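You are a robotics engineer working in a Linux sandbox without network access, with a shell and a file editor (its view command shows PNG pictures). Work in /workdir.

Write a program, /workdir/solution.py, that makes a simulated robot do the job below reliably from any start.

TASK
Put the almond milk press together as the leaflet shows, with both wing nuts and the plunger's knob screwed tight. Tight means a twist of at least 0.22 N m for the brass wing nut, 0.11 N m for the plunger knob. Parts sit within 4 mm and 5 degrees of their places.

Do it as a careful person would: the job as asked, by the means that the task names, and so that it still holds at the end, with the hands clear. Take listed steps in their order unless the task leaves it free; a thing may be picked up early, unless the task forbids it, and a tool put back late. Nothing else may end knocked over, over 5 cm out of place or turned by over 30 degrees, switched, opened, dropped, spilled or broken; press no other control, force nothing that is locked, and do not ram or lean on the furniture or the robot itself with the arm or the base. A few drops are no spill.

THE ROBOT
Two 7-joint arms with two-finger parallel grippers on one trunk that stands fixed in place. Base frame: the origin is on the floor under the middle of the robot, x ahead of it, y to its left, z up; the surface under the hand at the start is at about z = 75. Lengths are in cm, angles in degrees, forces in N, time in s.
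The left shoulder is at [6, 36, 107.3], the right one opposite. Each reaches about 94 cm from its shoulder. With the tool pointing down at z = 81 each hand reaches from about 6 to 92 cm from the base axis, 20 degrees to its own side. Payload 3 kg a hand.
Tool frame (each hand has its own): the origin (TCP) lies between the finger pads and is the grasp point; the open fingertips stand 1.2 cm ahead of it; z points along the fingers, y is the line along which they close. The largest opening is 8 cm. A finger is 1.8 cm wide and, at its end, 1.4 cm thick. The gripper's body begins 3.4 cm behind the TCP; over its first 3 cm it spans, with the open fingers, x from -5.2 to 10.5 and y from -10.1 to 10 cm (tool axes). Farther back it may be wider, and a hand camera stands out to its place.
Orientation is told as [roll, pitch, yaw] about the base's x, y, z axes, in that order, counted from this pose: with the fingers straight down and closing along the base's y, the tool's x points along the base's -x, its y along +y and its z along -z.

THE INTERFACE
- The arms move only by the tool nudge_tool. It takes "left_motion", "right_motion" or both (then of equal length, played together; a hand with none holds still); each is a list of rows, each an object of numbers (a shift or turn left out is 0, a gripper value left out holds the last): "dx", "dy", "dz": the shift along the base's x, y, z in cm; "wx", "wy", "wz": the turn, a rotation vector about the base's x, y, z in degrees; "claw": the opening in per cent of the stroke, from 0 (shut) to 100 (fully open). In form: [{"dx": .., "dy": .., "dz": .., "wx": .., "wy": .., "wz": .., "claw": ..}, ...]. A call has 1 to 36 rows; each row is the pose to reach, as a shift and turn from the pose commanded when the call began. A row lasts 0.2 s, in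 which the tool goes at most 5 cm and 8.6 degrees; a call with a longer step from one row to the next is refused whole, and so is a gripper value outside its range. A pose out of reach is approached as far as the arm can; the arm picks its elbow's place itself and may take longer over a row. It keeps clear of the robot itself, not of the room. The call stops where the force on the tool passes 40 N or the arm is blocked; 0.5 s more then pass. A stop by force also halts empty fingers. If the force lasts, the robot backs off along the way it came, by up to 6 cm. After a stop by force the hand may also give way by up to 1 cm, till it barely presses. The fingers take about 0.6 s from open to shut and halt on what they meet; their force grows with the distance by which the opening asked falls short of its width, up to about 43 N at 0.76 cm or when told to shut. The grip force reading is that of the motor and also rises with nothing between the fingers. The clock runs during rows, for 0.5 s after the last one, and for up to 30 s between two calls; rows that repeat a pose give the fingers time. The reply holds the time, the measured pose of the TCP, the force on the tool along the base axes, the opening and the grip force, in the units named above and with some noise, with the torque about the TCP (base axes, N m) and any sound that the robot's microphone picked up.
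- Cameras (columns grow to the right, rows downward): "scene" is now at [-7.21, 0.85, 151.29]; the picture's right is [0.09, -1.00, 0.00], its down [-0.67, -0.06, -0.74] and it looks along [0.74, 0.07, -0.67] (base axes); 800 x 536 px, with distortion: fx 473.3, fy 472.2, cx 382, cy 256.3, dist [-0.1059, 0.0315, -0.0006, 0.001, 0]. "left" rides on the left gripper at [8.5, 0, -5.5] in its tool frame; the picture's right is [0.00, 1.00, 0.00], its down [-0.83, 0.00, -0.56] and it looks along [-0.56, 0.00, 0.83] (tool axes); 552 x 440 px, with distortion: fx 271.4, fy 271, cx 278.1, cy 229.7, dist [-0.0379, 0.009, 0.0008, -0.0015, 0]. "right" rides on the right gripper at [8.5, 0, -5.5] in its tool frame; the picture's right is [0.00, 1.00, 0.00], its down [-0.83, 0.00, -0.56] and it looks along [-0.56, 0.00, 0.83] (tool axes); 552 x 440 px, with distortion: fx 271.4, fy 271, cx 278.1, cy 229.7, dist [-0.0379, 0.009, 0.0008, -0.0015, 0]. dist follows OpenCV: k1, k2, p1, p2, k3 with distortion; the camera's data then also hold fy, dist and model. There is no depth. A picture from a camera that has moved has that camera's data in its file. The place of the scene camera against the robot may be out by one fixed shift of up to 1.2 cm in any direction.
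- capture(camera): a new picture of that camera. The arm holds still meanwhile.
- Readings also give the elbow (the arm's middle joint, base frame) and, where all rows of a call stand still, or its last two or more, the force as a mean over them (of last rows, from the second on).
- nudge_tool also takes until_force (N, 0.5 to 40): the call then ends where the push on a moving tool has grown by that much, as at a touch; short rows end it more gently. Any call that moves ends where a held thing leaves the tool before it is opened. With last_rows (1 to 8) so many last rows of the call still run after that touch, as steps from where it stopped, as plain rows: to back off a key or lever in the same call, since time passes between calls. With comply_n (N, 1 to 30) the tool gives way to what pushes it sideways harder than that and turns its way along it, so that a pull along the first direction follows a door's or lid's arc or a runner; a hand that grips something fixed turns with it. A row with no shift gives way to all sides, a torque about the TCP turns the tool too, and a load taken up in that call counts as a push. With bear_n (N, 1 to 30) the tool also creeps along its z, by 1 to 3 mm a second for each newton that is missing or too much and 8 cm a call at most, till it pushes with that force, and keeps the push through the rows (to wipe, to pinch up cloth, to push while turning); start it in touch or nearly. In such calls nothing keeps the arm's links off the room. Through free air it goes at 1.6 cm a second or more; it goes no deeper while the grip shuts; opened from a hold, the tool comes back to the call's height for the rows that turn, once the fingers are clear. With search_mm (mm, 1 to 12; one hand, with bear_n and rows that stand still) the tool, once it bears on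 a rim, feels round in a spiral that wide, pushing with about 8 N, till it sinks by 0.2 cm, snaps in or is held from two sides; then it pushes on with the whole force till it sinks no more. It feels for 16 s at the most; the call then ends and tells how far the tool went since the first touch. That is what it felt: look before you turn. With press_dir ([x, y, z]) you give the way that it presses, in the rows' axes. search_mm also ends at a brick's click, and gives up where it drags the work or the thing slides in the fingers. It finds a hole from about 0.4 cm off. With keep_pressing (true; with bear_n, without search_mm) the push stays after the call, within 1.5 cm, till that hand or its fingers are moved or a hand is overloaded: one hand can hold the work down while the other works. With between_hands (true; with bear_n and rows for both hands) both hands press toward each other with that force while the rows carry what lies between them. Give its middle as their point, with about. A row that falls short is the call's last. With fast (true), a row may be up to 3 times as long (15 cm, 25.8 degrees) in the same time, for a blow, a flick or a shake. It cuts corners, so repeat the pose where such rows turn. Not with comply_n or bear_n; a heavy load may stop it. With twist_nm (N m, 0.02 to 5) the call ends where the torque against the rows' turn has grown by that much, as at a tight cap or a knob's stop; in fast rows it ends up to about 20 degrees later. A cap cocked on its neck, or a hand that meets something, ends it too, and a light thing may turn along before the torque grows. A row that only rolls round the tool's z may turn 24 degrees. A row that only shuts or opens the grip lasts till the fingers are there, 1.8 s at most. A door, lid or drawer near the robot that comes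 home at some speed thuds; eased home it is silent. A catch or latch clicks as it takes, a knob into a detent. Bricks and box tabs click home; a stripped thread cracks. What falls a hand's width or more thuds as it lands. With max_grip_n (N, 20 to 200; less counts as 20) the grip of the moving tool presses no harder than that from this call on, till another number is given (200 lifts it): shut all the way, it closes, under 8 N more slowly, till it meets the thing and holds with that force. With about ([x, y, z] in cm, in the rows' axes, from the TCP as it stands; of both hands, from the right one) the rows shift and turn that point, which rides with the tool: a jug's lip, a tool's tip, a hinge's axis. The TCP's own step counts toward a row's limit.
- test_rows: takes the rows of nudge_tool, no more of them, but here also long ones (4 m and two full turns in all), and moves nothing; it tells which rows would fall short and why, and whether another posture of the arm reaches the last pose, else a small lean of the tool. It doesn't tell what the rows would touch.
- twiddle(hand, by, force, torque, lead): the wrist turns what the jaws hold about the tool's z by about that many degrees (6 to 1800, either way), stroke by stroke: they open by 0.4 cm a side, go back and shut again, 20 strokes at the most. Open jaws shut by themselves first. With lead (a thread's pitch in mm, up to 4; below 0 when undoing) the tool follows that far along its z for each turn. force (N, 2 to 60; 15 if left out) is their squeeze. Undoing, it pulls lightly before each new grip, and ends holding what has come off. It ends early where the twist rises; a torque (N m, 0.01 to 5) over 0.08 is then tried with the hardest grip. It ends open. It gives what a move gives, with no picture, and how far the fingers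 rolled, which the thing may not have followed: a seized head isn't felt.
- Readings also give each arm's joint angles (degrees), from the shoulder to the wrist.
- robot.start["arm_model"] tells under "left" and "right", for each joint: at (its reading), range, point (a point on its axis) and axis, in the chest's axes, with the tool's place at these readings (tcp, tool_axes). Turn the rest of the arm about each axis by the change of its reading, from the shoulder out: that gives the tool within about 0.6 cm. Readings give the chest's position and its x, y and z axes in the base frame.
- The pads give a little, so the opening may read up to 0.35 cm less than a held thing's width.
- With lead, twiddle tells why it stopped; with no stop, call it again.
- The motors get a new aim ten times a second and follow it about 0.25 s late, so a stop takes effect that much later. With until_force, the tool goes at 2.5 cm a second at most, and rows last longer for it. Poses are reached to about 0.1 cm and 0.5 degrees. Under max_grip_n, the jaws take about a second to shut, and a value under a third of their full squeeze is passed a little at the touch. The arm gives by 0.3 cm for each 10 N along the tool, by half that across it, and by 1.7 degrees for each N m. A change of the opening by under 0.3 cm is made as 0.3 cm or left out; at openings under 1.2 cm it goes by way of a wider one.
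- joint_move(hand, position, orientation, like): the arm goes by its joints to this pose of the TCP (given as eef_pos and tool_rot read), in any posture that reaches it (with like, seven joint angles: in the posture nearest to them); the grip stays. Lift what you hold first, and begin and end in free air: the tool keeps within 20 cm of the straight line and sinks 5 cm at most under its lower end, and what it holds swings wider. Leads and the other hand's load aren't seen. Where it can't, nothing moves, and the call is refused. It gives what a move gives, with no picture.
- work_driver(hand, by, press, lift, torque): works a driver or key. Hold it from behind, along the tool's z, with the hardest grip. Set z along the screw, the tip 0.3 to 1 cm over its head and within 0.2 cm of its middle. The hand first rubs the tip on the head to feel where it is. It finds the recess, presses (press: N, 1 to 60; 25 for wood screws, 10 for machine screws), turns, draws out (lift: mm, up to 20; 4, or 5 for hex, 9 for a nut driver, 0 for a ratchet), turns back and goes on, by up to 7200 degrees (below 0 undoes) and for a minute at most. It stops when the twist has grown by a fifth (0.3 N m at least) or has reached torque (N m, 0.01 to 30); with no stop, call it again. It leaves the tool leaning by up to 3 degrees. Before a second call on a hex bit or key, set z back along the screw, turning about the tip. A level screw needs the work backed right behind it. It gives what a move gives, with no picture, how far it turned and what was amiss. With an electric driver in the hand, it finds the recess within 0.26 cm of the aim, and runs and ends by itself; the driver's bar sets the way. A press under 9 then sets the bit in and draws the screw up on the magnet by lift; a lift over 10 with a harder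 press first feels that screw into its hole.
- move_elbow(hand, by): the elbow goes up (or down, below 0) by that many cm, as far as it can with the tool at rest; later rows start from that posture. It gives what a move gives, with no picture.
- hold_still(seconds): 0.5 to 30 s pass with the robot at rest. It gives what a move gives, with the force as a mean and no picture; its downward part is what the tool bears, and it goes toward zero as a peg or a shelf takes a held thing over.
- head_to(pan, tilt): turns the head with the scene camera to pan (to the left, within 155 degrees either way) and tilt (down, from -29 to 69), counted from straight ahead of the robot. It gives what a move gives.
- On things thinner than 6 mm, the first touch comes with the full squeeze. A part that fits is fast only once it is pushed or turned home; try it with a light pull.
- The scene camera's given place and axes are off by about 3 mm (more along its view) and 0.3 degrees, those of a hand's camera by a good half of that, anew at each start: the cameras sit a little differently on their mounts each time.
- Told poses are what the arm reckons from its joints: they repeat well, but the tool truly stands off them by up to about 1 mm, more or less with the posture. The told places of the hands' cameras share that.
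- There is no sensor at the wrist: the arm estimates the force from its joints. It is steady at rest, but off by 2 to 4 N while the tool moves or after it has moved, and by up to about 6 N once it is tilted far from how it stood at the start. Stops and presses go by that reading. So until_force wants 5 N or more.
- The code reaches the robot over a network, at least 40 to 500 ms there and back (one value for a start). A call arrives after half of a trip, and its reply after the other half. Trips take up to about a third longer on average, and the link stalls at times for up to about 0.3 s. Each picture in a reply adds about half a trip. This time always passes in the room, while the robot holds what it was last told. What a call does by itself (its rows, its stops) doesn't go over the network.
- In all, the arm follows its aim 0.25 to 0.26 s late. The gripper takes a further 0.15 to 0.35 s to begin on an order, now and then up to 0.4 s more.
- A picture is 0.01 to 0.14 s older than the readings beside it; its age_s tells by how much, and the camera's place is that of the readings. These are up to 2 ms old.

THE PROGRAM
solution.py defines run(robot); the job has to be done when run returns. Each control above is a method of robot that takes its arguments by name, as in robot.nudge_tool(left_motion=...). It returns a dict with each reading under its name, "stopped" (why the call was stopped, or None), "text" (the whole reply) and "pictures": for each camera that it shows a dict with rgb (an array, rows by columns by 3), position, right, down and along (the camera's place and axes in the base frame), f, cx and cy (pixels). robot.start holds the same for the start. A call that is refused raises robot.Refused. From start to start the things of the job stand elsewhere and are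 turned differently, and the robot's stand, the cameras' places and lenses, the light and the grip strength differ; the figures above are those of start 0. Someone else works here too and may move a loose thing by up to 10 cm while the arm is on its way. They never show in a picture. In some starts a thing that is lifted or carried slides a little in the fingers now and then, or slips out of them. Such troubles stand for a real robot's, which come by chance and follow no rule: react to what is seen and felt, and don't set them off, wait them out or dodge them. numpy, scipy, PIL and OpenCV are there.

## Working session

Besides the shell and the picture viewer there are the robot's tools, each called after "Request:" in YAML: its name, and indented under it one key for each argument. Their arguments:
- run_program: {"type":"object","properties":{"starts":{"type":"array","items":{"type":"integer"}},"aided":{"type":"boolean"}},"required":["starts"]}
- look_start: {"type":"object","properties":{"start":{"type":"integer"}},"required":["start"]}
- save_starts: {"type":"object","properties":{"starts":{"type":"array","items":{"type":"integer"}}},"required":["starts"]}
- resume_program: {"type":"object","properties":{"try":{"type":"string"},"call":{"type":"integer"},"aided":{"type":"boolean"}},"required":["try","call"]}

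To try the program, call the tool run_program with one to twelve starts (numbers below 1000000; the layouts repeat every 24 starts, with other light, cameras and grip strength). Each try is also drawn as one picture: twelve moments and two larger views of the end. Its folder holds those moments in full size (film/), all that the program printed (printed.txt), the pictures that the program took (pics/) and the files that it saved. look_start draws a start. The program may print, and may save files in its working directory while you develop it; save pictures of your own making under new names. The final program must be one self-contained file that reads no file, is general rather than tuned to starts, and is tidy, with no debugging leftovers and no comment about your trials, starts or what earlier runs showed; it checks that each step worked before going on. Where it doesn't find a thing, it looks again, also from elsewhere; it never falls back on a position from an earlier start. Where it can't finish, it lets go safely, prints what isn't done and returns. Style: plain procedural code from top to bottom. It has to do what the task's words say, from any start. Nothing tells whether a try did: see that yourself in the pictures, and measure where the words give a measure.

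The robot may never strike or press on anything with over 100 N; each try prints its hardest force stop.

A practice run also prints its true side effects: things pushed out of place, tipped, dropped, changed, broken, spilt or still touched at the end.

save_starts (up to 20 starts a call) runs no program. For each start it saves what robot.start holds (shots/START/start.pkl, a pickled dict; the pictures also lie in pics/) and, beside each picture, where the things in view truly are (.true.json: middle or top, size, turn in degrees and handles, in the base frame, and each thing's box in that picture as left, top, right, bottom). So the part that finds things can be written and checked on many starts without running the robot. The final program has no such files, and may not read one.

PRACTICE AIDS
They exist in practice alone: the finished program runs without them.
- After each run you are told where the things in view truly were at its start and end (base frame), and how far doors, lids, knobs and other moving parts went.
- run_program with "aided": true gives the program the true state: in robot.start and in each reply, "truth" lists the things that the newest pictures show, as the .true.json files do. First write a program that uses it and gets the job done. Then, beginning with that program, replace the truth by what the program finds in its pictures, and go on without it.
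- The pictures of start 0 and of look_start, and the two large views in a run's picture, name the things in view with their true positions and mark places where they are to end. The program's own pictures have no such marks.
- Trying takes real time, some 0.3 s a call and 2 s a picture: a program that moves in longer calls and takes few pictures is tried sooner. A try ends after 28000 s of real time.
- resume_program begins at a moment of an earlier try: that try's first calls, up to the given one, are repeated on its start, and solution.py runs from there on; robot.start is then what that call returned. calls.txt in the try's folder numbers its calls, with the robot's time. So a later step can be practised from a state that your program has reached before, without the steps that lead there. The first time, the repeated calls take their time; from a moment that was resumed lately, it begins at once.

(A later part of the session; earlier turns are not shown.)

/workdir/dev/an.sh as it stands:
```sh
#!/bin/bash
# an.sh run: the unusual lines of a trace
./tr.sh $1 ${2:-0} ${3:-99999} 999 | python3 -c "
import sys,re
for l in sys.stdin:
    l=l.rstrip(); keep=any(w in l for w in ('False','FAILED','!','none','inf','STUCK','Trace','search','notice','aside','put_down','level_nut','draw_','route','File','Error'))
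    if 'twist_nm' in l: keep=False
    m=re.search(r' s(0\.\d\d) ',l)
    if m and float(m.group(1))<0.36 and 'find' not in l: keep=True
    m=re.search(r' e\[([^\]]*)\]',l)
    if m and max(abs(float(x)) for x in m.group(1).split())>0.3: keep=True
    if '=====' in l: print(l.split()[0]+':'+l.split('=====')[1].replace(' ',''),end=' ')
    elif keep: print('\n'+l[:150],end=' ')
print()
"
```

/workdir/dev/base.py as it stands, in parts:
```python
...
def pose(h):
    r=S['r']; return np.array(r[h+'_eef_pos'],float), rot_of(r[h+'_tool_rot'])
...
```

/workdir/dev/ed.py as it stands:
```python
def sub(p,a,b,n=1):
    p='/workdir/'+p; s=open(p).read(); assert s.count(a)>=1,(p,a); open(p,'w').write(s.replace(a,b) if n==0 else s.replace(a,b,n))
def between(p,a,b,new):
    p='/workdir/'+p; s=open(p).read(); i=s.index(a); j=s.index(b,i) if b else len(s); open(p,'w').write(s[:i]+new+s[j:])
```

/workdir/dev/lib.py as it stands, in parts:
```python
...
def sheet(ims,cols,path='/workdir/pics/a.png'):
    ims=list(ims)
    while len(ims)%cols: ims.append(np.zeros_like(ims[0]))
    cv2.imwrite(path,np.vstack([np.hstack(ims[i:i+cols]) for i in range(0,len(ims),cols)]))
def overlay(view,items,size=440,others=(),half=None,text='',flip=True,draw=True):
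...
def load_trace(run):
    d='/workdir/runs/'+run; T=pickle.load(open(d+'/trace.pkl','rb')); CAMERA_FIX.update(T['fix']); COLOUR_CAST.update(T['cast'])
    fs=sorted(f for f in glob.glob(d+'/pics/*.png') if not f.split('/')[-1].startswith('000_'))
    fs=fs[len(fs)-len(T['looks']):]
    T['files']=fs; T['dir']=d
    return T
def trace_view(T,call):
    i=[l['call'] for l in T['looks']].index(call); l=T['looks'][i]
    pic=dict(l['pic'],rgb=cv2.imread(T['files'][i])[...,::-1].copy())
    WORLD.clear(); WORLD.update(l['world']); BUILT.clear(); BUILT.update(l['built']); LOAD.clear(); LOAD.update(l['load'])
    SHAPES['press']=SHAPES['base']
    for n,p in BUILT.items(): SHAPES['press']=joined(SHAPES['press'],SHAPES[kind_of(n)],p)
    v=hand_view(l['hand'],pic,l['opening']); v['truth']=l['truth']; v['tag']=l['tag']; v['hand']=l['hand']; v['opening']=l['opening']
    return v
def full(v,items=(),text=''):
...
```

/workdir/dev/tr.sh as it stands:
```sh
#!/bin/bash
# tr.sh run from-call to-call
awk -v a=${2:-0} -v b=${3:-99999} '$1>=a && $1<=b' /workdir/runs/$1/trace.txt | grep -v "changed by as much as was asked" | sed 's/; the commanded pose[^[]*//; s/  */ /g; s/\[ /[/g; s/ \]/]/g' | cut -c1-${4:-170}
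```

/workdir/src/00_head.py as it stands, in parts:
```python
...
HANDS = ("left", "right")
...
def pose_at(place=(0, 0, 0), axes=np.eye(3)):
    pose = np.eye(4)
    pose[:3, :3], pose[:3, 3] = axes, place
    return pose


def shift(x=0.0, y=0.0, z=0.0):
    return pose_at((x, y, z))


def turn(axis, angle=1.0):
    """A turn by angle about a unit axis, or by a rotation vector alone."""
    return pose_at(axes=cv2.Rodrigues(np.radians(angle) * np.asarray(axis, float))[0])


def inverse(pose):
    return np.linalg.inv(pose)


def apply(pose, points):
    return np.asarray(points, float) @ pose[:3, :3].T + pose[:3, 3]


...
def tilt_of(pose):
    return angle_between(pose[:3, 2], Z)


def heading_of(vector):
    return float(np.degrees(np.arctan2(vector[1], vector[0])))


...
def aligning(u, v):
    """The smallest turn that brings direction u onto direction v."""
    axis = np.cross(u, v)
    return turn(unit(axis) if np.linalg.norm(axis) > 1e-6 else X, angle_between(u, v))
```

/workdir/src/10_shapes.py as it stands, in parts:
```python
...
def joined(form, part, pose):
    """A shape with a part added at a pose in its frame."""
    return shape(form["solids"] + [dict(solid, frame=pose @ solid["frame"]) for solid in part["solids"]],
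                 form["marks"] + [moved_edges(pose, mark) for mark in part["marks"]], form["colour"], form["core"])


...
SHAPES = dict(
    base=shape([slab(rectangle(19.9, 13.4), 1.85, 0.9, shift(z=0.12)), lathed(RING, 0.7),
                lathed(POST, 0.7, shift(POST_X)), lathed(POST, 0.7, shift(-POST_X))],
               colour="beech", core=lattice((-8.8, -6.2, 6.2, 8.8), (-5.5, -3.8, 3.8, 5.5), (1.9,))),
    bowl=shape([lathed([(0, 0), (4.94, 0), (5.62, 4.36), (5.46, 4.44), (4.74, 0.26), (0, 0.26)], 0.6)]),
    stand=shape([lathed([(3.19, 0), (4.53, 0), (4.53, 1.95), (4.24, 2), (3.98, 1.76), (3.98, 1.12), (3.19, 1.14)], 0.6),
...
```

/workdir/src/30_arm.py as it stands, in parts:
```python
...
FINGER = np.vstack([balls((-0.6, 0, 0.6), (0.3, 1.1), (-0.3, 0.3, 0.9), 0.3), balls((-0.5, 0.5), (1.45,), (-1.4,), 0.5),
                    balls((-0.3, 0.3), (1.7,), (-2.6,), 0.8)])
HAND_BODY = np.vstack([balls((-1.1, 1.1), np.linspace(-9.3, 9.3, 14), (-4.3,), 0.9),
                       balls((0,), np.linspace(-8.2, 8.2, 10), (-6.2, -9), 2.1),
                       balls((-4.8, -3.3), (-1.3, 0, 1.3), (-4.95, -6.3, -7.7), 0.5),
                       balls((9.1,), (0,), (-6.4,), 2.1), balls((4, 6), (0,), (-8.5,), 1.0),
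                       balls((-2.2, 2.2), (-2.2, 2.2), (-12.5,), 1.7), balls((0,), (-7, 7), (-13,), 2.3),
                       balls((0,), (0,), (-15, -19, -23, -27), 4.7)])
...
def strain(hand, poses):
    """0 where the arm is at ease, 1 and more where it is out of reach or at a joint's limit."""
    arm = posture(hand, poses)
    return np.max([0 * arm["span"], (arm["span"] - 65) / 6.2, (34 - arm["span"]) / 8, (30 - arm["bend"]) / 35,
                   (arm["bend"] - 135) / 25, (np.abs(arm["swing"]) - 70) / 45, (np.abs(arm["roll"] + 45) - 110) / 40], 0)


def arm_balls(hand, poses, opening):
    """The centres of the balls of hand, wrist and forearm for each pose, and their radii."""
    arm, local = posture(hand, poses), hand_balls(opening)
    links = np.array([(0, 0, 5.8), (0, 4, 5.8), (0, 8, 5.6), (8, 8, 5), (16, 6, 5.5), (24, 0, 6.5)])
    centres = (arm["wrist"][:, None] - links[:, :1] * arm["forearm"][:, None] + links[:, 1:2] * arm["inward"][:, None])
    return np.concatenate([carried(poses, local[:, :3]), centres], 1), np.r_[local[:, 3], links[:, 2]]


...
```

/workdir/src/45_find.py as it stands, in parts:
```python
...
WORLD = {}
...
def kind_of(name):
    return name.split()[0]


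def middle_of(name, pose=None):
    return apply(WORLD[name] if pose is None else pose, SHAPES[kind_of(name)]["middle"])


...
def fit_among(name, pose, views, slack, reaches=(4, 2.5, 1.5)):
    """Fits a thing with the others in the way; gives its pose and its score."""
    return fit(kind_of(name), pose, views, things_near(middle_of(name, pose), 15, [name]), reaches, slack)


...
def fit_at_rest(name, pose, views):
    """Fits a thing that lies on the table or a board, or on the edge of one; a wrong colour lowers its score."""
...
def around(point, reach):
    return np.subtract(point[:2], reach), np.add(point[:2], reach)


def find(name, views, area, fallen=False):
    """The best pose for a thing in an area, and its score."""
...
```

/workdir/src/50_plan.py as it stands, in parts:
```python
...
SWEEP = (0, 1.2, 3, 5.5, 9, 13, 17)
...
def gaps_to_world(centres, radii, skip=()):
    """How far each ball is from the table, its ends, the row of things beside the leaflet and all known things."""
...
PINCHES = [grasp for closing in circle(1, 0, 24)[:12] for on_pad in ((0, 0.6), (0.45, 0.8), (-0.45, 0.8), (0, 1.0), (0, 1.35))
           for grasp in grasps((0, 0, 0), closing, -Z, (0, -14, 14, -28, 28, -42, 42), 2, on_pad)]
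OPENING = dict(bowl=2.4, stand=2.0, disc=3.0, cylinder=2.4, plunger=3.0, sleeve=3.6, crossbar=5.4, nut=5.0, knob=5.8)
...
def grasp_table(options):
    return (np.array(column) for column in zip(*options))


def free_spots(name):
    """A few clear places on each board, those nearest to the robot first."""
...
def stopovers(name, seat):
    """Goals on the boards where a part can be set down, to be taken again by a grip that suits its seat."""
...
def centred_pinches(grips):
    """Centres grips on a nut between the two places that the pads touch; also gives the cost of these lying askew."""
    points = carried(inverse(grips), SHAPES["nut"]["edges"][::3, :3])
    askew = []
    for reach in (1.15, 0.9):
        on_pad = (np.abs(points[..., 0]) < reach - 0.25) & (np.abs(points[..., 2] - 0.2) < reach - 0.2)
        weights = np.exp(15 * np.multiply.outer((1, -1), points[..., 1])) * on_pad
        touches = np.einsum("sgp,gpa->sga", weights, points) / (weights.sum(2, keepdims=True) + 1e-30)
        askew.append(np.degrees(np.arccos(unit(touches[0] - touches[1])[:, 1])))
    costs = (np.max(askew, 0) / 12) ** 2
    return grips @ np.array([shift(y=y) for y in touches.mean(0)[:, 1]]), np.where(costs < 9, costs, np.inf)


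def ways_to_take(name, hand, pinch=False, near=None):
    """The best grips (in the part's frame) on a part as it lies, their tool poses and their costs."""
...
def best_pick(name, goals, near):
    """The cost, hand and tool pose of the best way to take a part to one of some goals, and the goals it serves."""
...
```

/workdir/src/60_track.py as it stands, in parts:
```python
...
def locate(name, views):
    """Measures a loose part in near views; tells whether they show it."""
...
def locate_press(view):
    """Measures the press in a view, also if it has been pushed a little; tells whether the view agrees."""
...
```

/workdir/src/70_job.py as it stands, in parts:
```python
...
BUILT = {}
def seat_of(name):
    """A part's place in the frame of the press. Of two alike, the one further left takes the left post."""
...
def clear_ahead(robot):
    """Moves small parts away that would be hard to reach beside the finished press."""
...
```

```bash
cd /workdir/dev; ./tr.sh 022_start3 340 440 120 | awk '/roll -2 /{printf "%s/%s/%s ",$6,$8,$10; next}{print}' | cut -c1-400; ./tr.sh 022_start3 441 540 150 | awk '/roll -4 /{printf "%s/%s/%s ",$6,$12,$14; next}{print}'
```

```text
 349 690.1 roll -148 Mz 0.07 g 1.2 w 2.13 Fz 0.8 z 93.88
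 351 697.6 roll -205 Mz -0.16 g 0.2 w 2.13 Fz 0.7 z 93.82
 353 705.9 roll -205 Mz -0.09 g 0.1 w 2.09 Fz 0.8 z 93.73
 355 712.7 roll -205 Mz 0.00 g 1.1 w 2.13 Fz -0.5 z 93.70
 357 719.3 roll -205 Mz -0.05 g 0.4 w 2.13 Fz 1.2 z 93.66
 359 726.6 roll -205 Mz -0.17 g 0.1 w 2.13 Fz -0.8 z 93.51
 361 733.5 roll -205 Mz -0.17 g 0.0 w 2.09 Fz -0.6 z 93.54
 363 740.1 roll -205 Mz -0.05 g 0.8 w 2.11 Fz 0.2 z 93.48
 365 746.0 ! left {'twist_nm': 0.3} stopped in row 4 (left hand): the torque grew by the amount asked[] F [0.7, -0.3, 0.
 365 746.0 roll -206 STOP Mz 0.07 g 0.1 w 2.09 Fz 0.1 z 93.46
-0.07/0.1/2.09 -0.06/0.4/2.09 -0.10/0.7/2.11 -0.07/0.7/2.11 0.06/2.1/2.13 0.09/1.5/2.16 0.02/1.0/2.16 0.03/1.4/2.16 0.00/1.8/2.13 -0.05/1.3/2.13 -0.08/1.6/2.16 0.05/1.2/2.16 -0.08/0.8/2.11 -0.14/0.0/2.09 -0.03/0.3/2.09 -0.10/0.6/2.13 -0.02/0.9/2.13 -0.04/0.6/2.13  383 765.6 pull_nut_tight -> False
 384 770.9 ! left {'twist_nm': 0.3} stopped in row 17 (left hand): the torque grew by the amount asked[] F [1.2, -1.0, -
 384 770.9 roll -150 STOP Mz -0.12 g 0.1 w 2.09 Fz -0.1 z 93.44
-0.04/0.0/2.09 -0.12/0.3/2.11 -0.06/0.7/2.11 -0.19/0.3/2.11 -0.10/0.6/2.11 -0.03/1.1/2.11 -0.07/1.2/2.11 -0.18/1.0/2.11 -0.17/0.6/2.13 -0.16/0.4/2.13 -0.01/0.9/2.13 0.09/1.6/2.13 0.13/1.0/2.13 0.13/1.2/2.13 0.06/1.2/2.13 -0.05/1.0/2.13 -0.08/0.2/2.13 -0.05/0.7/2.13  402 790.4 pull_nut_tight -> False
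 403 791.9 roll -23 Mz -0.12 g 1.1 w 2.11 Fz -0.1 z 93.46
 405 804.2 roll -205 Mz -0.16 g 0.2 w 2.13 Fz 0.1 z 93.38
 407 816.5 roll -205 Mz -0.06 g 0.1 w 2.16 Fz -0.7 z 93.36
 409 822.6 ! left {'twist_nm': 0.3} stopped in row 7 (left hand): the torque grew by the amount asked[] F [0.3, -0.9, -0
 409 822.6 roll -205 STOP Mz -0.11 g 11.8 w 1.63 Fz -0.1 z 93.36
-0.14/0.1/2.16 -0.11/0.0/2.16 0.04/0.1/2.16 -0.14/0.0/2.16 0.03/0.5/2.16 -0.04/0.1/2.13 0.03/0.1/2.13 0.02/0.1/2.13 -0.03/0.1/2.13 -0.07/0.1/2.13 -0.01/0.0/2.13 0.03/0.0/2.13 -0.12/0.1/2.13 -0.18/0.0/2.13 -0.21/0.1/2.13 -0.08/0.0/2.13 -0.19/0.2/2.13 -0.02/0.0/2.13  427 844.0 pull_nut_tight -> False
 428 850.2 roll -137 Mz 0.04 g 0.1 w 2.13 Fz -0.1 z 93.29
 430 859.3 ! left {'twist_nm': 0.3} stopped in row 20 (left hand): the torque grew by the amount asked[] F [0.9, -0.9, 0
 430 859.3 roll -205 STOP Mz 0.10 g 6.0 w 1.69 Fz 0.0 z 93.25
0.07/0.1/2.07 0.08/0.2/2.07 -0.16/0.1/2.07 0.40/15.0/2.07 0.65/14.9/2.05 0.45/15.0/2.05 0.52/14.3/2.05  437 867.5 pull_nut_tight -> True
 441 872.4 locate_press True s0.58 press@[63.7 -4.1 84.1] t0 e[-0.04 0. 0.06] T0 yaw 92.2
 441 872.4 measure_on_press True s0.59 nut 2@[63.4 3.7 92.7] t0 e[-0.05 -0.01 0.07] T0 z 91.63
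 441 872.4 screw_on -> True
 441 872.4 ===== knob
 441 872.4 best_pick knob cost 0.6 right [63. -43.5 78.9] slant 2 span 50 swing 0 bend 31 roll 54 goals 1
 447 887.4 locate True s0.81 knob@[63. -43.5 77.7] t2 e[0. -0.05 -0.05] T0
 447 887.4 best_pick knob cost 0.1 right [63. -43.5 78.9] slant 2 span 50 swing 1 bend 31 roll 50 goals 1
 454 897.6 measure_load True s0.86 w3.81 knob@[63. -43.4 81.7] t3 e[0.01 -0.02 -0.11] T0 grip [-0.03 -0. 1.14 -0.01 -0.02 -1.]
 454 897.6 best_goal final True right [63.6 -4.1 98.3] slant 1 span 58 swing 0 bend 55 roll -64
 457 904.9 measure_load True s0.76 w3.81 knob@[63.7 -4.1 100.2] t0 e[0.07 -0.07 -0.03] T3 grip [-0.03 0. 1.15 -0.01 -0.02 -1.]
 457 904.9 locate_press True s0.60 press@[63.8 -4.2 84.1] t0 e[0.09 -0.08 0.06] T0 yaw 92.1
 457 904.9 measure_rod [-0.05 0.03 0.]
 460 908.4 measure_load True s0.76 w3.81 knob@[63.8 -4.3 98.1] t0 e[0.07 -0.09 -0.05] T3 grip [-0.03 0. 1.15 -0.01 -0.02 -1.]
 460 908.4 locate_press True s0.60 press@[63.8 -4.2 84.1] t0 e[0.07 -0.08 0.06] T0 yaw 92.1
 464 913.6 feel_down of 1.40 short 0.29 F[1.3, 1.1, -0.6] stop
 464 913.6 insert -> True
 467 916.4 locate_press True s0.60 press@[63.8 -4.2 84.1] t0 e[0.09 -0.11 0.06] T0 yaw 92.2
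 467 916.4 check_seated True s0.81 knob@[63.8 -4.3 97.2] t1 e[0.1 -0.16 -0.04] T0 off [-0.09 0. -0.]
 470 919.9 locate_press True s0.62 press@[63.8 -4.2 84.1] t0 e[0.06 -0.09 0.06] T0 yaw 92.2
 470 919.9 measure_on_press True s0.71 knob@[63.8 -4.2 97.1] t1 e[0.07 -0.09 -0.08] T0 z 95.36
 480 937.7 roll -250 Mz -0.17 g 25.1 w 3.81 Fz 14.0 z 98.03
 485 950.3 roll -250 Mz -0.16 g 25.0 w 3.83 Fz 16.2 z 97.13
 490 962.9 roll -250 Mz -0.20 g 24.9 w 3.85 Fz 15.8 z 97.01
 495 975.5 roll -250 Mz -0.17 g 24.7 w 3.83 Fz 15.4 z 96.91
 500 988.1 roll -250 Mz -0.07 g 24.8 w 3.85 Fz 14.8 z 96.71
 505 1000.8 roll -250 Mz -0.08 g 25.0 w 3.85 Fz 15.2 z 96.78
 510 1013.5 roll -250 Mz -0.05 g 24.9 w 3.83 Fz 17.1 z 96.61
 515 1025.6 roll -250 Mz -0.10 g 24.6 w 3.85 Fz 14.8 z 96.57
 520 1037.3 roll -222 Mz 0.26 g 24.9 w 3.87 Fz 27.8 z 96.11
0.14/26.4/96.09 0.09/27.6/96.09 0.04/27.0/96.09 -0.02/24.3/96.09 0.10/27.3/96.08 0.16/26.7/96.08 0.17/28.4/96.08  530 1046.9 locate_press True s0.55 press@[63.7 -4.1 84.1] t0 e[0.01 -0.04 0.06] T0 yaw 92.2
 530 1046.9 measure_on_press True s0.60 knob@[63.7 -4.1 96.2] t1 e[0.13 -0.12 -0.16] T0 z 94.48
 530 1046.9 screw_on -> True
```

```bash
cd /workdir/dev; ./tr.sh 022_start2 412 540 150 | awk '/roll -4 /{printf "%s/%s/%s ",$6,$12,$14; next}{print}'; ./tr.sh 022_start2 245 394 120 | grep -v "roll -205 Mz" | awk '/roll -2 /{printf "%s/%s ",$6,$10; next}/STOP|pull_nut|measure_on|check_s|feel/{print}'
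```

```text
 413 993.6 measure_load True s0.67 w3.81 knob@[69.3 0.4 98.2] t1 e[0.05 -0.07 -0.01] T3 grip [-0.14 -0.01 1.15 0.08 -0.01 -1.]
 413 993.6 locate_press True s0.66 press@[69.3 0.6 84.1] t0 e[0.07 0.02 0.06] T0 yaw 90.3
 417 1001.0 feel_down of 1.40 short 0.43 F[-0.4, 0.3, 0.6] stop
 417 1001.0 insert -> True
 420 1004.3 locate_press True s0.64 press@[69.3 0.6 84.1] t0 e[0.07 0.02 0.06] T0 yaw 90.3
 420 1004.3 check_seated True s0.77 knob@[69.2 0.5 97.2] t1 e[0.11 -0.05 -0.04] T0 off [-0.09 0.03 -0.]
 426 1019.9 locate_press True s0.62 press@[69.2 0.5 84.1] t0 e[-0.02 -0.07 0.06] T0 yaw 89.9
 426 1019.9 measure_on_press True s0.70 knob@[69.2 0.5 97.] t2 e[0.07 -0.08 -0.16] T0 z 95.27
 436 1041.7 roll -250 Mz 0.13 g 28.2 w 3.81 Fz 16.5 z 98.12
 441 1056.1 roll -250 Mz 0.00 g 28.2 w 3.81 Fz 16.0 z 97.01
 446 1070.5 roll -250 Mz -0.02 g 28.1 w 3.81 Fz 16.8 z 96.86
 451 1085.2 roll -250 Mz 0.03 g 27.6 w 3.81 Fz 18.0 z 96.76
 456 1099.3 roll -250 Mz -0.01 g 27.6 w 3.85 Fz 17.4 z 96.67
 461 1113.2 roll -250 Mz 0.02 g 27.7 w 3.85 Fz 17.6 z 96.59
 466 1127.1 roll -250 Mz 0.08 g 28.0 w 3.85 Fz 15.8 z 96.53
 471 1141.1 roll -222 Mz 0.02 g 28.0 w 3.85 Fz 27.0 z 96.35
0.01/27.7/96.34 0.04/27.4/96.34 0.14/29.2/96.33 0.09/26.3/96.33 0.01/27.6/96.32 -0.05/26.9/96.32 0.01/25.4/96.32  479 1151.7 ! left {} stopped in row 1 (left hand): the force on the tool passed its limit at 40 N (the readings are from after the stop)[] F [-0.2, 0
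 483 1163.7 roll -222 Mz 0.32 g 28.2 w 3.85 Fz 28.2 z 96.19
0.43/24.2/96.19 0.52/29.5/96.18 0.48/26.0/96.18 0.37/28.8/96.18 0.31/26.5/96.18 0.28/27.2/96.18 0.28/25.8/96.18  491 1173.9 ! left {} stopped in row 1 (left hand): the force on the tool passed its limit at 44 N (the readings are from after the stop)[] F [0.6, -1
 493 1176.1 locate_press True s0.58 press@[69.3 0.6 84.1] t0 e[0.07 -0.03 0.06] T0 yaw 90.1
 493 1176.1 measure_on_press True s0.41 knob@[69.3 0.6 96.1] t1 e[-0.13 0.05 -0.26] T0 z 94.37
 493 1176.1 screw_on -> True
 265 567.4 feel_down of 1.60 short 0.49 F[-0.5, 2.4, -0.3] stop
 268 570.8 check_seated True s0.66 nut 1@[69.3 -7.1 93.4] t0 e[0.06 0.02 -0.02] T0 off [0.05 0.02 -0.]
 272 580.4 measure_on_press True s0.66 nut 1@[69.3 -7.1 93.4] t0 e[0.05 -0.04 -0.02] T0 z 92.35
 306 716.3 roll -205 STOP Mz 0.03 g 0.1 w 2.06 Fz -0.8 z 93.19
0.04/2.06 0.03/2.06 0.05/2.06 0.01/2.13 0.03/2.13 0.01/2.13 0.24/1.89 0.43/1.96 0.62/1.99 0.58/1.99  316 731.8 pull_nut_tight -> True
 320 737.8 measure_on_press True s0.70 nut 1@[69.3 -7.2 92.6] t1 e[0.11 0. -0.05] T0 z 91.52
 342 784.9 feel_down of 1.60 short 0.47 F[1.7, 0.4, 1.9] stop
 345 788.2 check_seated True s0.60 nut 2@[69.3 8.3 93.4] t1 e[0.05 -0.12 -0.01] T0 off [0.02 -0. -0.]
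 349 798.0 measure_on_press True s0.70 nut 2@[69.2 8.3 93.4] t1 e[0.01 -0.07 -0.04] T0 z 92.32
 383 933.8 roll -205 STOP Mz -0.01 g 2.8 w 2.48 Fz -0.6 z 93.32
-0.04/2.13 0.01/2.13 0.02/2.13 0.40/1.99 0.59/2.03 0.60/2.03 0.64/2.06  390 944.5 pull_nut_tight -> True
 394 950.5 measure_on_press True s0.43 nut 2@[69.2 8.3 92.6] t1 e[-0.02 -0.05 0.01] T0 z 91.57
```

```bash
cd /workdir/runs/022_start2; ls; grep -n "" calls.txt | tail -75 | head -22 | cut -c1-220; tail -c 600 printed.txt
```

```text
calls.txt
film
film.png
pics
printed.txt
solution.py
trace.pkl
trace.txt
422:422 1012.0 s nudge_tool
423:423 1013.2 s nudge_tool
424:424 1018.3 s nudge_tool
425:425 1019.9 s nudge_tool
426:426 1020.5 s capture
427:427 1022.9 s nudge_tool
428:428 1024.2 s nudge_tool
429:429 1025.4 s nudge_tool
430:430 1027.6 s nudge_tool
431:431 1028.8 s nudge_tool
432:432 1030.0 s nudge_tool
433:433 1031.3 s nudge_tool
434:434 1034.0 s nudge_tool
435:435 1036.4 s nudge_tool
436:436 1041.7 s nudge_tool
437:437 1043.9 s nudge_tool
438:438 1045.2 s nudge_tool
439:439 1048.4 s nudge_tool
440:440 1050.7 s nudge_tool
441:441 1056.1 s nudge_tool
442:442 1058.3 s nudge_tool
443:443 1059.5 s nudge_tool
The press is put together.
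```

```bash
cd /workdir/dev; ./an.sh 022_start0 | cut -c1-140 | awk '!s[$3 $4 $5 $6 $7 $8]++'; ./an.sh 022_start18 | cut -c1-140| awk '!s[$3 $4 $5 $6 $7 $8]++'
```

```text
 12 10.8 draw_nearer -> None 12:bowl 
 27 63.7 notice_changes ['cylinder'] 
 27 63.7 hover -> False 39:stand 62:disc 
 90 156.0 check_seated False s0.65 disc@[75.2 4.7 80.2] t0 e[0.06 -0.3 0.6] T0 off [-0.02 0.13 0.6] 
 97 173.7 locate True s0.62 disc@[75. 4.6 80.2] t1 e[-0.06 -0.41 0.59] T0 117:cylinder 
 130 228.2 ! right {} stopped in row 5 (right hand): the held thing left the tool[] F [2.3, -0.5, -1.1] z 86.97 
 136 236.8 search -> None 159:plunger 
 166 286.4 locate True s0.57 plunger@[60.6 -11.3 83.9] t10 e[0.29 -0.34 0.02] T12 184:sleeve1 213:sleeve2 
 237 420.1 ! left {'bear_n': 10, 'search_mm': 3, 'press_dir': [0, 0, -1]} [] F [-9.4, 1.4, 8.2] z 89.56 241:crossbar 
 251 442.4 ! left {} stopped in row 4 (left hand): the held thing left the tool[] F [0.0, 0.9, -2.2] z 80.14 
 252 442.4 measure_load True s0.37 w1.73 crossbar@[66.7 52.4 77.9] t26 e[-0.23 0.03 1.46] T6 grip [-2.9 0.06 3.07 -0.64 -0. -0.77] 
 252 442.4 best_goal none 
 252 442.4 best_goal final False left [62.2 28.4 78.7] slant 40 span 48 swing -92 bend 13 roll -107 
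 252 442.4 route spare -1.6 
 254 452.2 set_aside -> None 
 256 455.0 find crossbar none 
 256 455.0 locate False s0.00 crossbar@[65.9 26.4 79.7] t0 e[-0.98 -26.05 3.27] T6 
 278 479.9 search -> None 
 305 524.6 best_pick nut 1 cost inf - goals 1 
 311 540.7 find nut 1 none 

 40 93.6 draw_nearer -> None 40:bowl 
 55 121.8 notice_changes ['cylinder'] 
 55 121.8 hover -> False 67:stand 
 81 160.9 hover -> False 91:disc 117:cylinder 
 121 227.8 locate True s0.40 cylinder@[89.6 -19. 79.9] t90 e[1.24 -0.02 0.19] T0 
 121 227.8 best_pick cylinder cost inf - goals 1 
 163 291.0 locate_press True s0.63 press@[74.8 1.7 84.1] t0 e[0.09 0.34 0.06] T0 yaw 91.0 
 166 294.8 locate_press True s0.62 press@[74.7 1.7 84.1] t0 e[0.03 0.32 0.06] T0 yaw 90.7 173:sleeve1 
 186 327.3 ! right {} stopped in row 4 (right hand): the held thing left the tool[] F [-0.2, -0.1, 0.6] z 104.76 
 186 327.3 cross_over FAILED at right [79.2 -30.4 104.7] slant 12 span 64 swing 9 bend 59 roll -48 for right [74.8 -6.1 108.6] slant 12 span
 186 327.3 hover -> False 
 192 334.7 search -> None 216:sleeve2 242:crossbar 264:nut1 
 264 457.4 best_pick nut 1 cost inf - goals 1 
```

```bash
cd /workdir/dev; ./tr.sh 022_start0 224 241 150;  cat > t14.py <<'E'
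from lib import *
for run,name in (('022_start0','nut 1'),('022_start18','nut 1')):
    T=load_trace(run)
    for s in T['states']:
        WORLD.clear(); WORLD.update(s['world']); SHAPES['press']=SHAPES['base']
        for n,p in s['built'].items(): SHAPES['press']=joined(SHAPES['press'],SHAPES[kind_of(n)],p)
        if s['tag'] in('bowl','plunger','crossbar','nut 1'):
            print(run,s['tag'],middle_of(name).round(1),round(tilt_of(WORLD[name])),WORLD[name][:3,0].round(2),WORLD[name][:3,2].round(2),[ways_to_take(name,h,p)[2].min(initial=np.inf).round(1) for h in HANDS for p in (0,1)])
            carry=lambda *a,**k: print('   carry',a[1]); BUILT.clear(); BUILT.update(s['built']); clear_ahead(None)
E
python3 t14.py
```

```text
 226 389.6 measure_load True s0.87 w1.70 sleeve 2@[76.9 38. 86.4] t1 e[0.13 -0.01 -0.04] T0 grip [1.11 -0.03 5.85 -0.2 0. -0.98]
 226 389.6 best_goal final True left [75.7 12.6 90.4] slant 12 span 62 swing -12 bend 45 roll -53
 228 393.5 measure_load True s0.77 w1.70 sleeve 2@[75.7 12.5 102.7] t0 e[0.03 -0.02 -0.] T1 grip [1.09 -0.03 5.88 -0.21 0. -0.98]
 228 393.5 locate_press True s0.61 press@[75.4 4.6 84.1] t0 e[-0. -0.06 0.06] T0 yaw 87.9
 231 396.2 measure_load True s0.75 w1.70 sleeve 2@[75.7 12.4 100.7] t0 e[-0.02 -0.13 0.] T0 grip [1.09 -0.03 5.88 -0.21 0. -0.98]
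 231 396.2 locate_press True s0.60 press@[75.4 4.6 84.1] t0 e[0.03 -0.08 0.06] T0 yaw 87.9
 236 407.2 feel_down of 16.70 short 2.62 F[-0.7, 0.1, 0.3] stop
 237 420.1 ! left {'bear_n': 10, 'search_mm': 3, 'press_dir': [0, 0, -1]} [] F [-9.4, 1.4, 8.2] z 89.56
 238 420.9 insert -> True
 241 424.0 locate_press True s0.55 press@[75.3 5.7 84.1] t0 e[0.07 -0.02 0.06] T0 yaw 86.5
 241 424.0 check_seated True s0.61 sleeve 2@[75.8 13.5 83.6] t0 e[-0.03 -0.06 0.] T0 off [0.05 -0.01 -0.]
 241 424.0 ===== crossbar
 241 424.0 best_pick crossbar cost 2.1 left [63.4 53.9 77.] slant 15 span 51 swing -30 bend 23 roll -66 goals 1
022_start0 bowl [85.   0.9 75.7] 90 [-0.8   0.59  0.07] [0.6  0.8  0.01] [np.float64(inf), np.float64(inf), np.float64(inf), np.float64(inf)]
022_start0 plunger [85.   0.9 75.7] 90 [-0.8   0.59  0.07] [0.6  0.8  0.01] [np.float64(inf), np.float64(inf), np.float64(inf), np.float64(inf)]
022_start0 crossbar [85.   0.9 75.7] 90 [-0.8   0.59  0.07] [0.6  0.8  0.01] [np.float64(inf), np.float64(inf), np.float64(inf), np.float64(inf)]
022_start0 nut 1 [85.   0.9 75.7] 90 [-0.8   0.59  0.07] [0.6  0.8  0.01] [np.float64(inf), np.float64(inf), np.float64(inf), np.float64(inf)]
022_start18 bowl [77.4 46.2 75.8] 94 [-0.08 -1.   -0.01] [-0.99  0.08 -0.08] [np.float64(inf), np.float64(2.3), np.float64(inf), np.float64(inf)]
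022_start18 plunger [77.4 46.2 75.8] 94 [-0.08 -1.   -0.01] [-0.99  0.08 -0.08] [np.float64(inf), np.float64(2.3), np.float64(inf), np.float64(inf)]
022_start18 crossbar [77.4 46.2 75.8] 94 [-0.08 -1.   -0.01] [-0.99  0.08 -0.08] [np.float64(inf), np.float64(2.3), np.float64(inf), np.float64(inf)]
022_start18 nut 1 [77.4 46.2 75.8] 94 [-0.08 -1.   -0.01] [-0.99  0.08 -0.08] [np.float64(inf), np.float64(2.1), np.float64(inf), np.float64(inf)]
```

```bash
cd /workdir/dev; ./tr.sh 022_start18 264 276 150;  cat > t14.py <<'E'
from lib import *
def load_state(run,tag):
    T=load_trace(run); s=[s for s in T['states'] if s['tag']==tag][0]
    WORLD.clear(); WORLD.update(s['world']); SHAPES['press']=SHAPES['base']; BUILT.clear(); BUILT.update(s['built'])
    for n,p in s['built'].items(): SHAPES['press']=joined(SHAPES['press'],SHAPES[kind_of(n)],p)
    return T
name='nut 1'
T=load_state('022_start18','nut 1')
goals=stopovers(name,seat_of(name)); print(len(goals),best_pick(name,goals,{})[:2], free_spots(name))
g,t,c=ways_to_take(name,'left',True); print(c[:10].round(1))
for gi in g[:3]: print(inverse(gi)[:3], apply(inverse(gi),SHAPES['nut']['middle']))
v=trace_view(T,T['looks'][-1]['call']); locate(name,[v]); print(WORLD[name][:3])
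g,t,c=ways_to_take(name,'left',True); print(c[:10].round(1))
im=full(v,[('nut',WORLD[name])])
T=load_state('022_start0','bowl'); P=WORLD['press']
print(WORLD['leaflet'][:3,3])
for dx,dy in ((0,0),(-2,0),(-4,0),(-4,2),(-6,0),(-8,0),(-20,0)):
    WORLD['press']=shift(dx,dy)@P
    print(dx,dy,[ways_to_take(name,h,p)[2].min(initial=np.inf).round(1) for h in HANDS for p in (0,1)])
v=trace_view(T,T['looks'][-1]['call'])
sheet([im,full(v,[('nut',WORLD[name])])],2)
E
python3 t14.py
```

```text
 264 457.4 locate_press True s0.54 press@[74.7 1.6 84.1] t0 e[0.04 0.2 0.06] T0 yaw 91.7
 264 457.4 check_seated True s0.69 crossbar@[74.7 1.6 90.8] t1 e[-0.05 0.22 -0.01] T0 off [0.03 -0. -0.]
 264 457.4 ===== nut 1
 264 457.4 best_pick nut 1 cost inf - goals 1
 264 457.4 best_pick nut 1 cost 10.2 left [77.4 46.2 77.1] slant 0 span 64 swing 0 bend 45 roll -13 goals 45
 268 472.5 find nut 1 s0.61 [77.4 46.2 75.8] t93
 268 472.5 locate True s0.61 nut 1@[77.4 46.2 75.8] t93 e[0.04 0.14 0.04] T90
 268 472.5 best_pick nut 1 cost inf - goals 1
 268 472.5 best_pick nut 1 cost 10.3 left [77.6 46. 77.2] slant 0 span 64 swing 0 bend 45 roll 34 goals 45
 270 478.3 find nut 1 s0.69 [77.4 46.2 75.8] t90
 270 478.3 locate True s0.69 nut 1@[77.4 46.2 75.8] t90 e[0.02 0.1 0.03] T90
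 270 478.3 best_pick nut 1 cost inf - goals 1
 270 478.3 best_pick nut 1 cost 10.6 left [77.7 46.4 77.2] slant 0 span 64 swing 0 bend 45 roll -59 goals 45
 272 484.9 find nut 1 s0.63 [77.4 46.3 75.8] t91
 272 484.9 locate True s0.64 nut 1@[77.4 46.3 75.8] t91 e[-0.02 0.19 0.03] T90
 272 484.9 best_pick nut 1 cost inf - goals 1
 272 484.9 best_pick nut 1 cost 10.6 left [77.6 46. 77.2] slant 0 span 64 swing 0 bend 45 roll 33 goals 45
 274 491.5 find nut 1 s0.70 [77.4 46.2 75.8] t90
 274 491.5 locate True s0.71 nut 1@[77.4 46.2 75.8] t90 e[0.02 0.12 0.02] T90
 274 491.5 best_pick nut 1 cost inf - goals 1
 274 491.5 best_pick nut 1 cost 10.5 left [77.7 46.4 77.2] slant 0 span 64 swing 0 bend 45 roll -59 goals 45
 276 498.1 find nut 1 s0.39 [77.7 46.2 75.7] t118
 276 498.1 locate True s0.65 nut 1@[77.4 46.3 75.8] t90 e[-0. 0.18 0.01] T90
 276 498.1 best_pick nut 1 cost inf - goals 1
 276 498.1 best_pick nut 1 cost 10.6 left [77.6 46. 77.2] slant 0 span 64 swing 0 bend 45 roll 34 goals 45
45 (np.float64(10.192987281004342), 'left') [array([70.846, 21.566, 76.   ]), array([78.846, 21.573, 76.   ]), array([ 72.398, -21.389,  76.   ]), array([ 71.788, -29.365,  76.   ])]
[2.1 2.3 2.5 2.9 3.5 3.5 3.5 3.5 3.5 3.9]
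[[-0.     0.076  0.997 -1.032]
 [-1.    -0.009  0.001  0.002]
 [ 0.009 -0.997  0.076  1.272]] [0.    0.003 1.35 ]
[[-1.    -0.009  0.001 -0.001]
 [ 0.    -0.076 -0.997  0.589]
 [ 0.009 -0.997  0.076  1.272]] [ 0.    -0.443  1.35 ]
[[ 1.     0.009 -0.001  0.001]
 [-0.     0.076  0.997 -0.589]
 [ 0.009 -0.997  0.076  1.272]] [-0.     0.443  1.35 ]
[[-0.09   0.005 -0.996 78.46 ]
 [-0.996  0.029  0.09  46.155]
 [ 0.029  1.     0.002 75.794]]
[2.3 2.6 2.8 3.6 3.8 3.9 4.1 4.2 4.2 4.3]
[94.879  3.55  75.   ]
0 0 [np.float64(inf), np.float64(inf), np.float64(inf), np.float64(inf)]
-2 0 [np.float64(inf), np.float64(8.2), np.float64(inf), np.float64(inf)]
-4 0 [np.float64(inf), np.float64(inf), np.float64(inf), np.float64(inf)]
-4 2 [np.float64(inf), np.float64(8.2), np.float64(inf), np.float64(inf)]
-6 0 [np.float64(inf), np.float64(inf), np.float64(inf), np.float64(inf)]
-8 0 [np.float64(inf), np.float64(inf), np.float64(inf), np.float64(inf)]
-20 0 [np.float64(inf), np.float64(6.9), np.float64(inf), np.float64(5.5)]
```

View /workdir/pics/a.png

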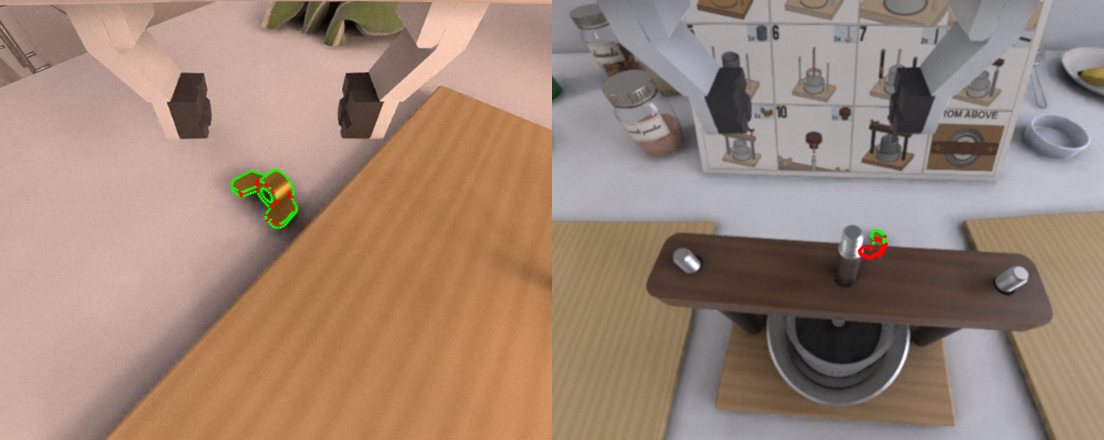

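```bash
cd /workdir/dev; cat >> lib.py <<'E'
def load_state(run,tag):
    T=load_trace(run); s=[s for s in T['states'] if s['tag']==tag][0]
    WORLD.clear(); WORLD.update(s['world']); SHAPES['press']=SHAPES['base']; BUILT.clear(); BUILT.update(s['built'])
    for n,p in s['built'].items(): SHAPES['press']=joined(SHAPES['press'],SHAPES[kind_of(n)],p)
    return T
E
python3 - <<'E'
from ed import *
sub('src/50_plan.py','''    costs = (np.max(askew, 0) / 12) ** 2
''','''    costs = (np.max(askew, 0) / 12) ** 2
    # Squeezed nearly along its axis, a nut turns square to the pads by itself.
    costs = np.where((np.abs(grips[:, 2, 1]) > 0.94) & on_pad.any(1), np.minimum(costs, 2.5), costs)
''')
sub('src/50_plan.py','(0, -14, 14, -28, 28, -42, 42), 2, on_pad)','(0, -14, 14, -28, 28, -36, 36, -45, 45), 2, on_pad)')
E
cat > t14.py <<'E'
from lib import *
name='nut 1'
T=load_state('022_start0','bowl'); P=WORLD['press']
for dx,dy in ((0,0),(.3,-.3),(-2,0),(-4,0)):
    WORLD['press']=shift(dx,dy)@P
    print(dx,dy,[ways_to_take(name,h,p)[2].min(initial=np.inf).round(1) for h in HANDS for p in (0,1)])
ims=[]
def tr(v,n): return [(t['centre'],t['tilt']) for t in v['truth'] if n in t['name']]
for run,c in (('022_start0',27),('022_start18',55),('022_start18',121)):
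    T=load_trace(run); v=trace_view(T,c); n='cylinder'; r=fit_at_rest(n,WORLD[n],[v]); f=find(n,[v],around(middle_of(n),12),c==121)
    print(run,c,middle_of(n),tilt_of(WORLD[n]),r[1],middle_of(n,r[0]),f[1],middle_of(n,f[0]),tilt_of(f[0]),tr(v,n))
    ims+=[overlay(v,[(n,r[0])],330,text='%d %.2f'%(c,r[1]))]
T=load_trace('022_start0'); v=trace_view(T,90); locate_press(v); n='disc'; seat=seat_of(n)
up=pose_at(apply(WORLD["press"], seat[:3, 3]), (aligning(WORLD[n][:3, 2], Z) @ WORLD[n])[:3, :3])
r=fit_among(n, up, [v], (0.5, 0.5, 0.02, 3, 3, 10), (6, 4, 2.5, 1.5)); print(r[1],middle_of(n,r[0]),middle_of(n,up),middle_of(n),tr(v,n),BUILT['stand'][:3,3],WORLD['press'][:3,3],tr(v,'stand'),tr(v,'base'))
oth=[('press',WORLD['press'])]
ims+=[overlay(v,[(n,r[0])],330,oth,text='%.2f'%r[1])]
r=fit_among(n, shift(0,-.15,.6)@up, [v], (0.5, 0.5, 0.3, 3, 3, 10), (6, 4, 2.5, 1.5)); print(r[1],middle_of(n,r[0]));ims+=[overlay(v,[(n,r[0])],330,oth,text='%.2f'%r[1]),overlay(v,[(n,r[0])],330,draw=False)]
sheet(ims,3)
E
python3 t14.py
```

```text
0 0 [np.float64(inf), np.float64(inf), np.float64(inf), np.float64(inf)]
0.3 -0.3 [np.float64(inf), np.float64(inf), np.float64(inf), np.float64(inf)]
-2 0 [np.float64(inf), np.float64(8.2), np.float64(inf), np.float64(inf)]
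-4 0 [np.float64(inf), np.float64(inf), np.float64(inf), np.float64(inf)]
022_start0 27 [ 87.6   -21.223  79.671] 0.19892028676848686 0.004377406885669053 [ 87.632 -21.168  79.671] 0.6493929939833895 [ 77.509 -28.391  80.243] 9.299528182114392 [([87.5, -21.1, 79.7], 0)]
022_start18 55 [ 88.391 -18.941  79.647] 1.06455627385156 0.03052395366534847 [ 88.385 -18.948  79.648] 0.7011132800789702 [ 76.517 -30.834  79.747] 0.9335012939420166 [([88.4, -19.0, 79.7], 0)]
022_start18 121 [ 88.139 -18.977  79.682] 1.155798135991422 0.3910848720230091 [ 88.142 -18.951  79.68 ] 0.7111167267834763 [ 88.265 -18.873  79.634] 0.34575585991689856 [([88.4, -19.0, 79.7], 0)]
0.33346388321794523 [75.3    4.833 79.6  ] [75.296  4.724 79.599] [75.     4.888 79.676] [([75.1, 5.0, 79.6], 0)] [-0.02  -0.019  2.6  ] [75.277  4.746 74.999] [([75.2, 4.9, 78.6], 0)] [([75.3, 4.7, 84.0], 0)]
0.5266903503281218 [75.165  4.582 80.25 ]
```

View /workdir/pics/a.png

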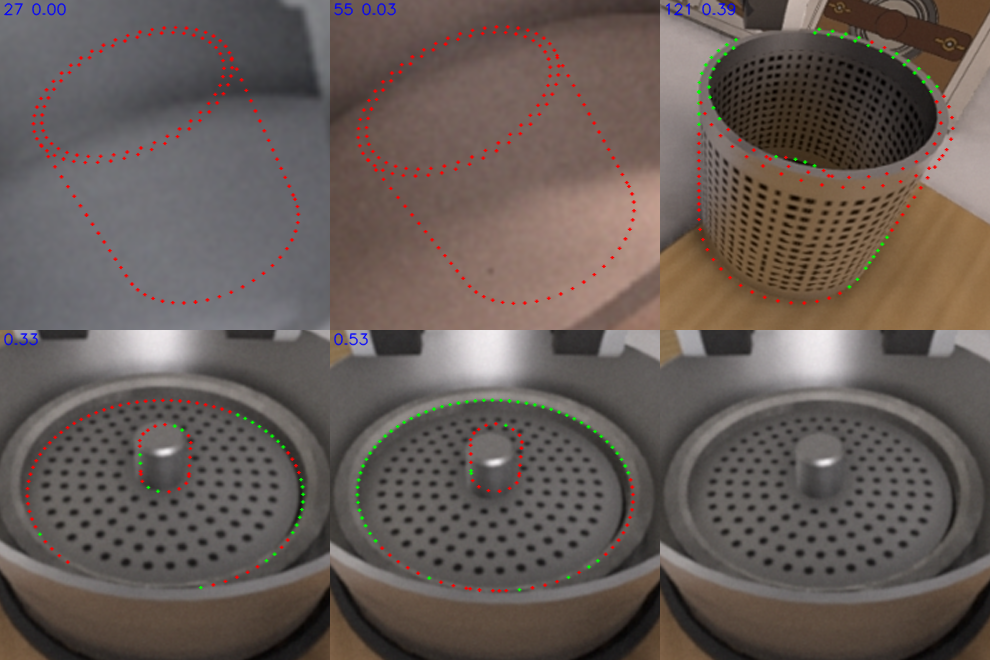

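```bash
cd /workdir/dev; cat > t14.py <<'E'
from lib import *
name='nut 1'
T=load_state('022_start0','bowl'); pose=WORLD[name]
for hand in HANDS:
    grips,extra=grasp_table(PINCHES)
    grips,risks=centred_pinches(inverse(pose) @ pose_at(middle_of(name)) @ turn(Z, heading_of(pose[:3, 0])) @ grips)
    tools=pose@grips; st=np.maximum(strain(hand,tools),strain(hand,shift(z=4)@tools)); ok=np.flatnonzero(st<1); rows=[]
    for i in ok:
        g=np.array([gaps_to_world(*arm_balls(hand,shift(z=h)@tools[i][None],5.0))[0] for h in SWEEP]); nf=2*len(FINGER)
        j=np.unravel_index(g[:,nf:].argmin(),g[:,nf:].shape)
        rows.append((round(g[:,nf:].min(),2),round(g[:,:nf].min(),2),round(risks[i],1),round(st[i],2),round(heading_of(tools[i][:3,1])),round(180-tilt_of(tools[i])),SWEEP[j[0]],HAND_BODY[j[1]].tolist() if j[1]<len(HAND_BODY) else 'arm'))
    print(hand,len(ok)); [print(tuple(float(x) if isinstance(x,np.floating) else x for x in r)) for r in sorted(rows,key=lambda r:-min(r[0],r[1]+.25,(9-r[2])))[:8]]
E
python3 t14.py
```

```text
left 115
(0.27, 0.54, 2.5, 0.89, -97, 28, 0, [0.0, 0.0, -19.0, 4.7])
(0.09, 0.23, 2.6, 0.93, -97, 28, 0, [0.0, 0.0, -19.0, 4.7])
(0.0, -0.12, 2.8, 0.97, -97, 28, 0, [0.0, 0.0, -19.0, 4.7])
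(-0.01, -0.16, 2.8, 0.91, -97, 28, 0, [0.0, 0.0, -19.0, 4.7])
(-0.17, 0.25, 2.2, 0.81, -97, 36, 0, [-4.8, 1.3, -4.95, 0.5])
(-0.41, -0.17, 2.8, 0.79, -97, 36, 0, [-4.8, 1.3, -4.95, 0.5])
(-0.47, 0.15, 2.6, 0.74, -97, 36, 5.5, [0.0, 7.0, -13.0, 2.3])
(-0.61, -0.28, 2.8, 0.72, -97, 36, 5.5, [0.0, 7.0, -13.0, 2.3])
right 76
(-0.75, 0.12, 2.3, 0.92, -97, 45, 5.5, [0.0, 7.0, -13.0, 2.3])
(-0.76, 0.25, 2.5, 0.98, -97, 45, 0, [-4.8, -1.3, -4.95, 0.5])
(-0.93, 0.07, 2.6, 0.95, -97, 45, 0, [-4.8, -1.3, -4.95, 0.5])
(-0.94, -0.94, 0.3, 0.92, 143, 36, 0, [0.0, 7.0, -13.0, 2.3])
(-1.22, -0.21, 2.8, 0.99, -97, 45, 0, [-4.8, -1.3, -4.95, 0.5])
(-1.26, -0.7, 0.1, 0.98, 143, 36, 0, [0.0, 7.0, -13.0, 2.3])
(-1.38, -0.86, 0.0, 0.97, 143, 36, 0, [0.0, 7.0, -13.0, 2.3])
(-1.39, -0.39, 2.8, 0.95, -97, 45, 0, [-4.8, -1.3, -4.95, 0.5])
```

```bash
cd /workdir/dev; cat > t14.py <<'E'
from lib import *
name='nut 1'
T=load_state('022_start0','bowl'); pose=WORLD[name]; P=WORLD['press']
base=list(PINCHES)
for tilts in ((0,),(0,-10,10)):
  PINCHES[:]=[(turn(g[:3,0],t)@g,c+abs(t)/10) for g,c in base for t in tilts]
  for dx,dy in ((0,0),(.3,-.3),(0,2),(0,-2),(0,3.5),(-2,2),(-2,0),(-4,0)):
    WORLD['press']=shift(dx,dy)@P; t0=time.time()
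    g,t,c=ways_to_take(name,'left',True)
    print(tilts,dx,dy,c[:3].round(1),len(c),[(round(heading_of(x[:3,1])),round(180-tilt_of(x)),round(x[2,1],2)) for x in t[:2]],round(time.time()-t0,1))
E
python3 t14.py
```

```text
(0,) 0 0 [] 0 [] 0.0
(0,) 0.3 -0.3 [] 0 [] 0.0
(0,) 0 2 [] 0 [] 0.0
(0,) 0 -2 [] 0 [] 0.0
(0,) 0 3.5 [] 0 [] 0.0
(0,) -2 2 [7.5 7.7 8.3] 4 [(-112, 28, np.float64(0.0)), (-112, 28, np.float64(0.0))] 0.1
(0,) -2 0 [8.2 8.5 8.6] 3 [(-97, 28, np.float64(-0.0)), (-97, 28, np.float64(-0.0))] 0.0
(0,) -4 0 [] 0 [] 0.0
(0, -10, 10) 0 0 [] 0 [] 0.1
(0, -10, 10) 0.3 -0.3 [] 0 [] 0.1
(0, -10, 10) 0 2 [] 0 [] 0.1
(0, -10, 10) 0 -2 [] 0 [] 0.1
(0, -10, 10) 0 3.5 [] 0 [] 0.1
(0, -10, 10) -2 2 [7.5 7.7 8.3] 4 [(-112, 28, np.float64(0.0)), (-112, 28, np.float64(0.0))] 0.1
(0, -10, 10) -2 0 [8.2 8.5 8.6] 3 [(-97, 28, np.float64(-0.0)), (-97, 28, np.float64(-0.0))] 0.1
(0, -10, 10) -4 0 [] 0 [] 0.1
```

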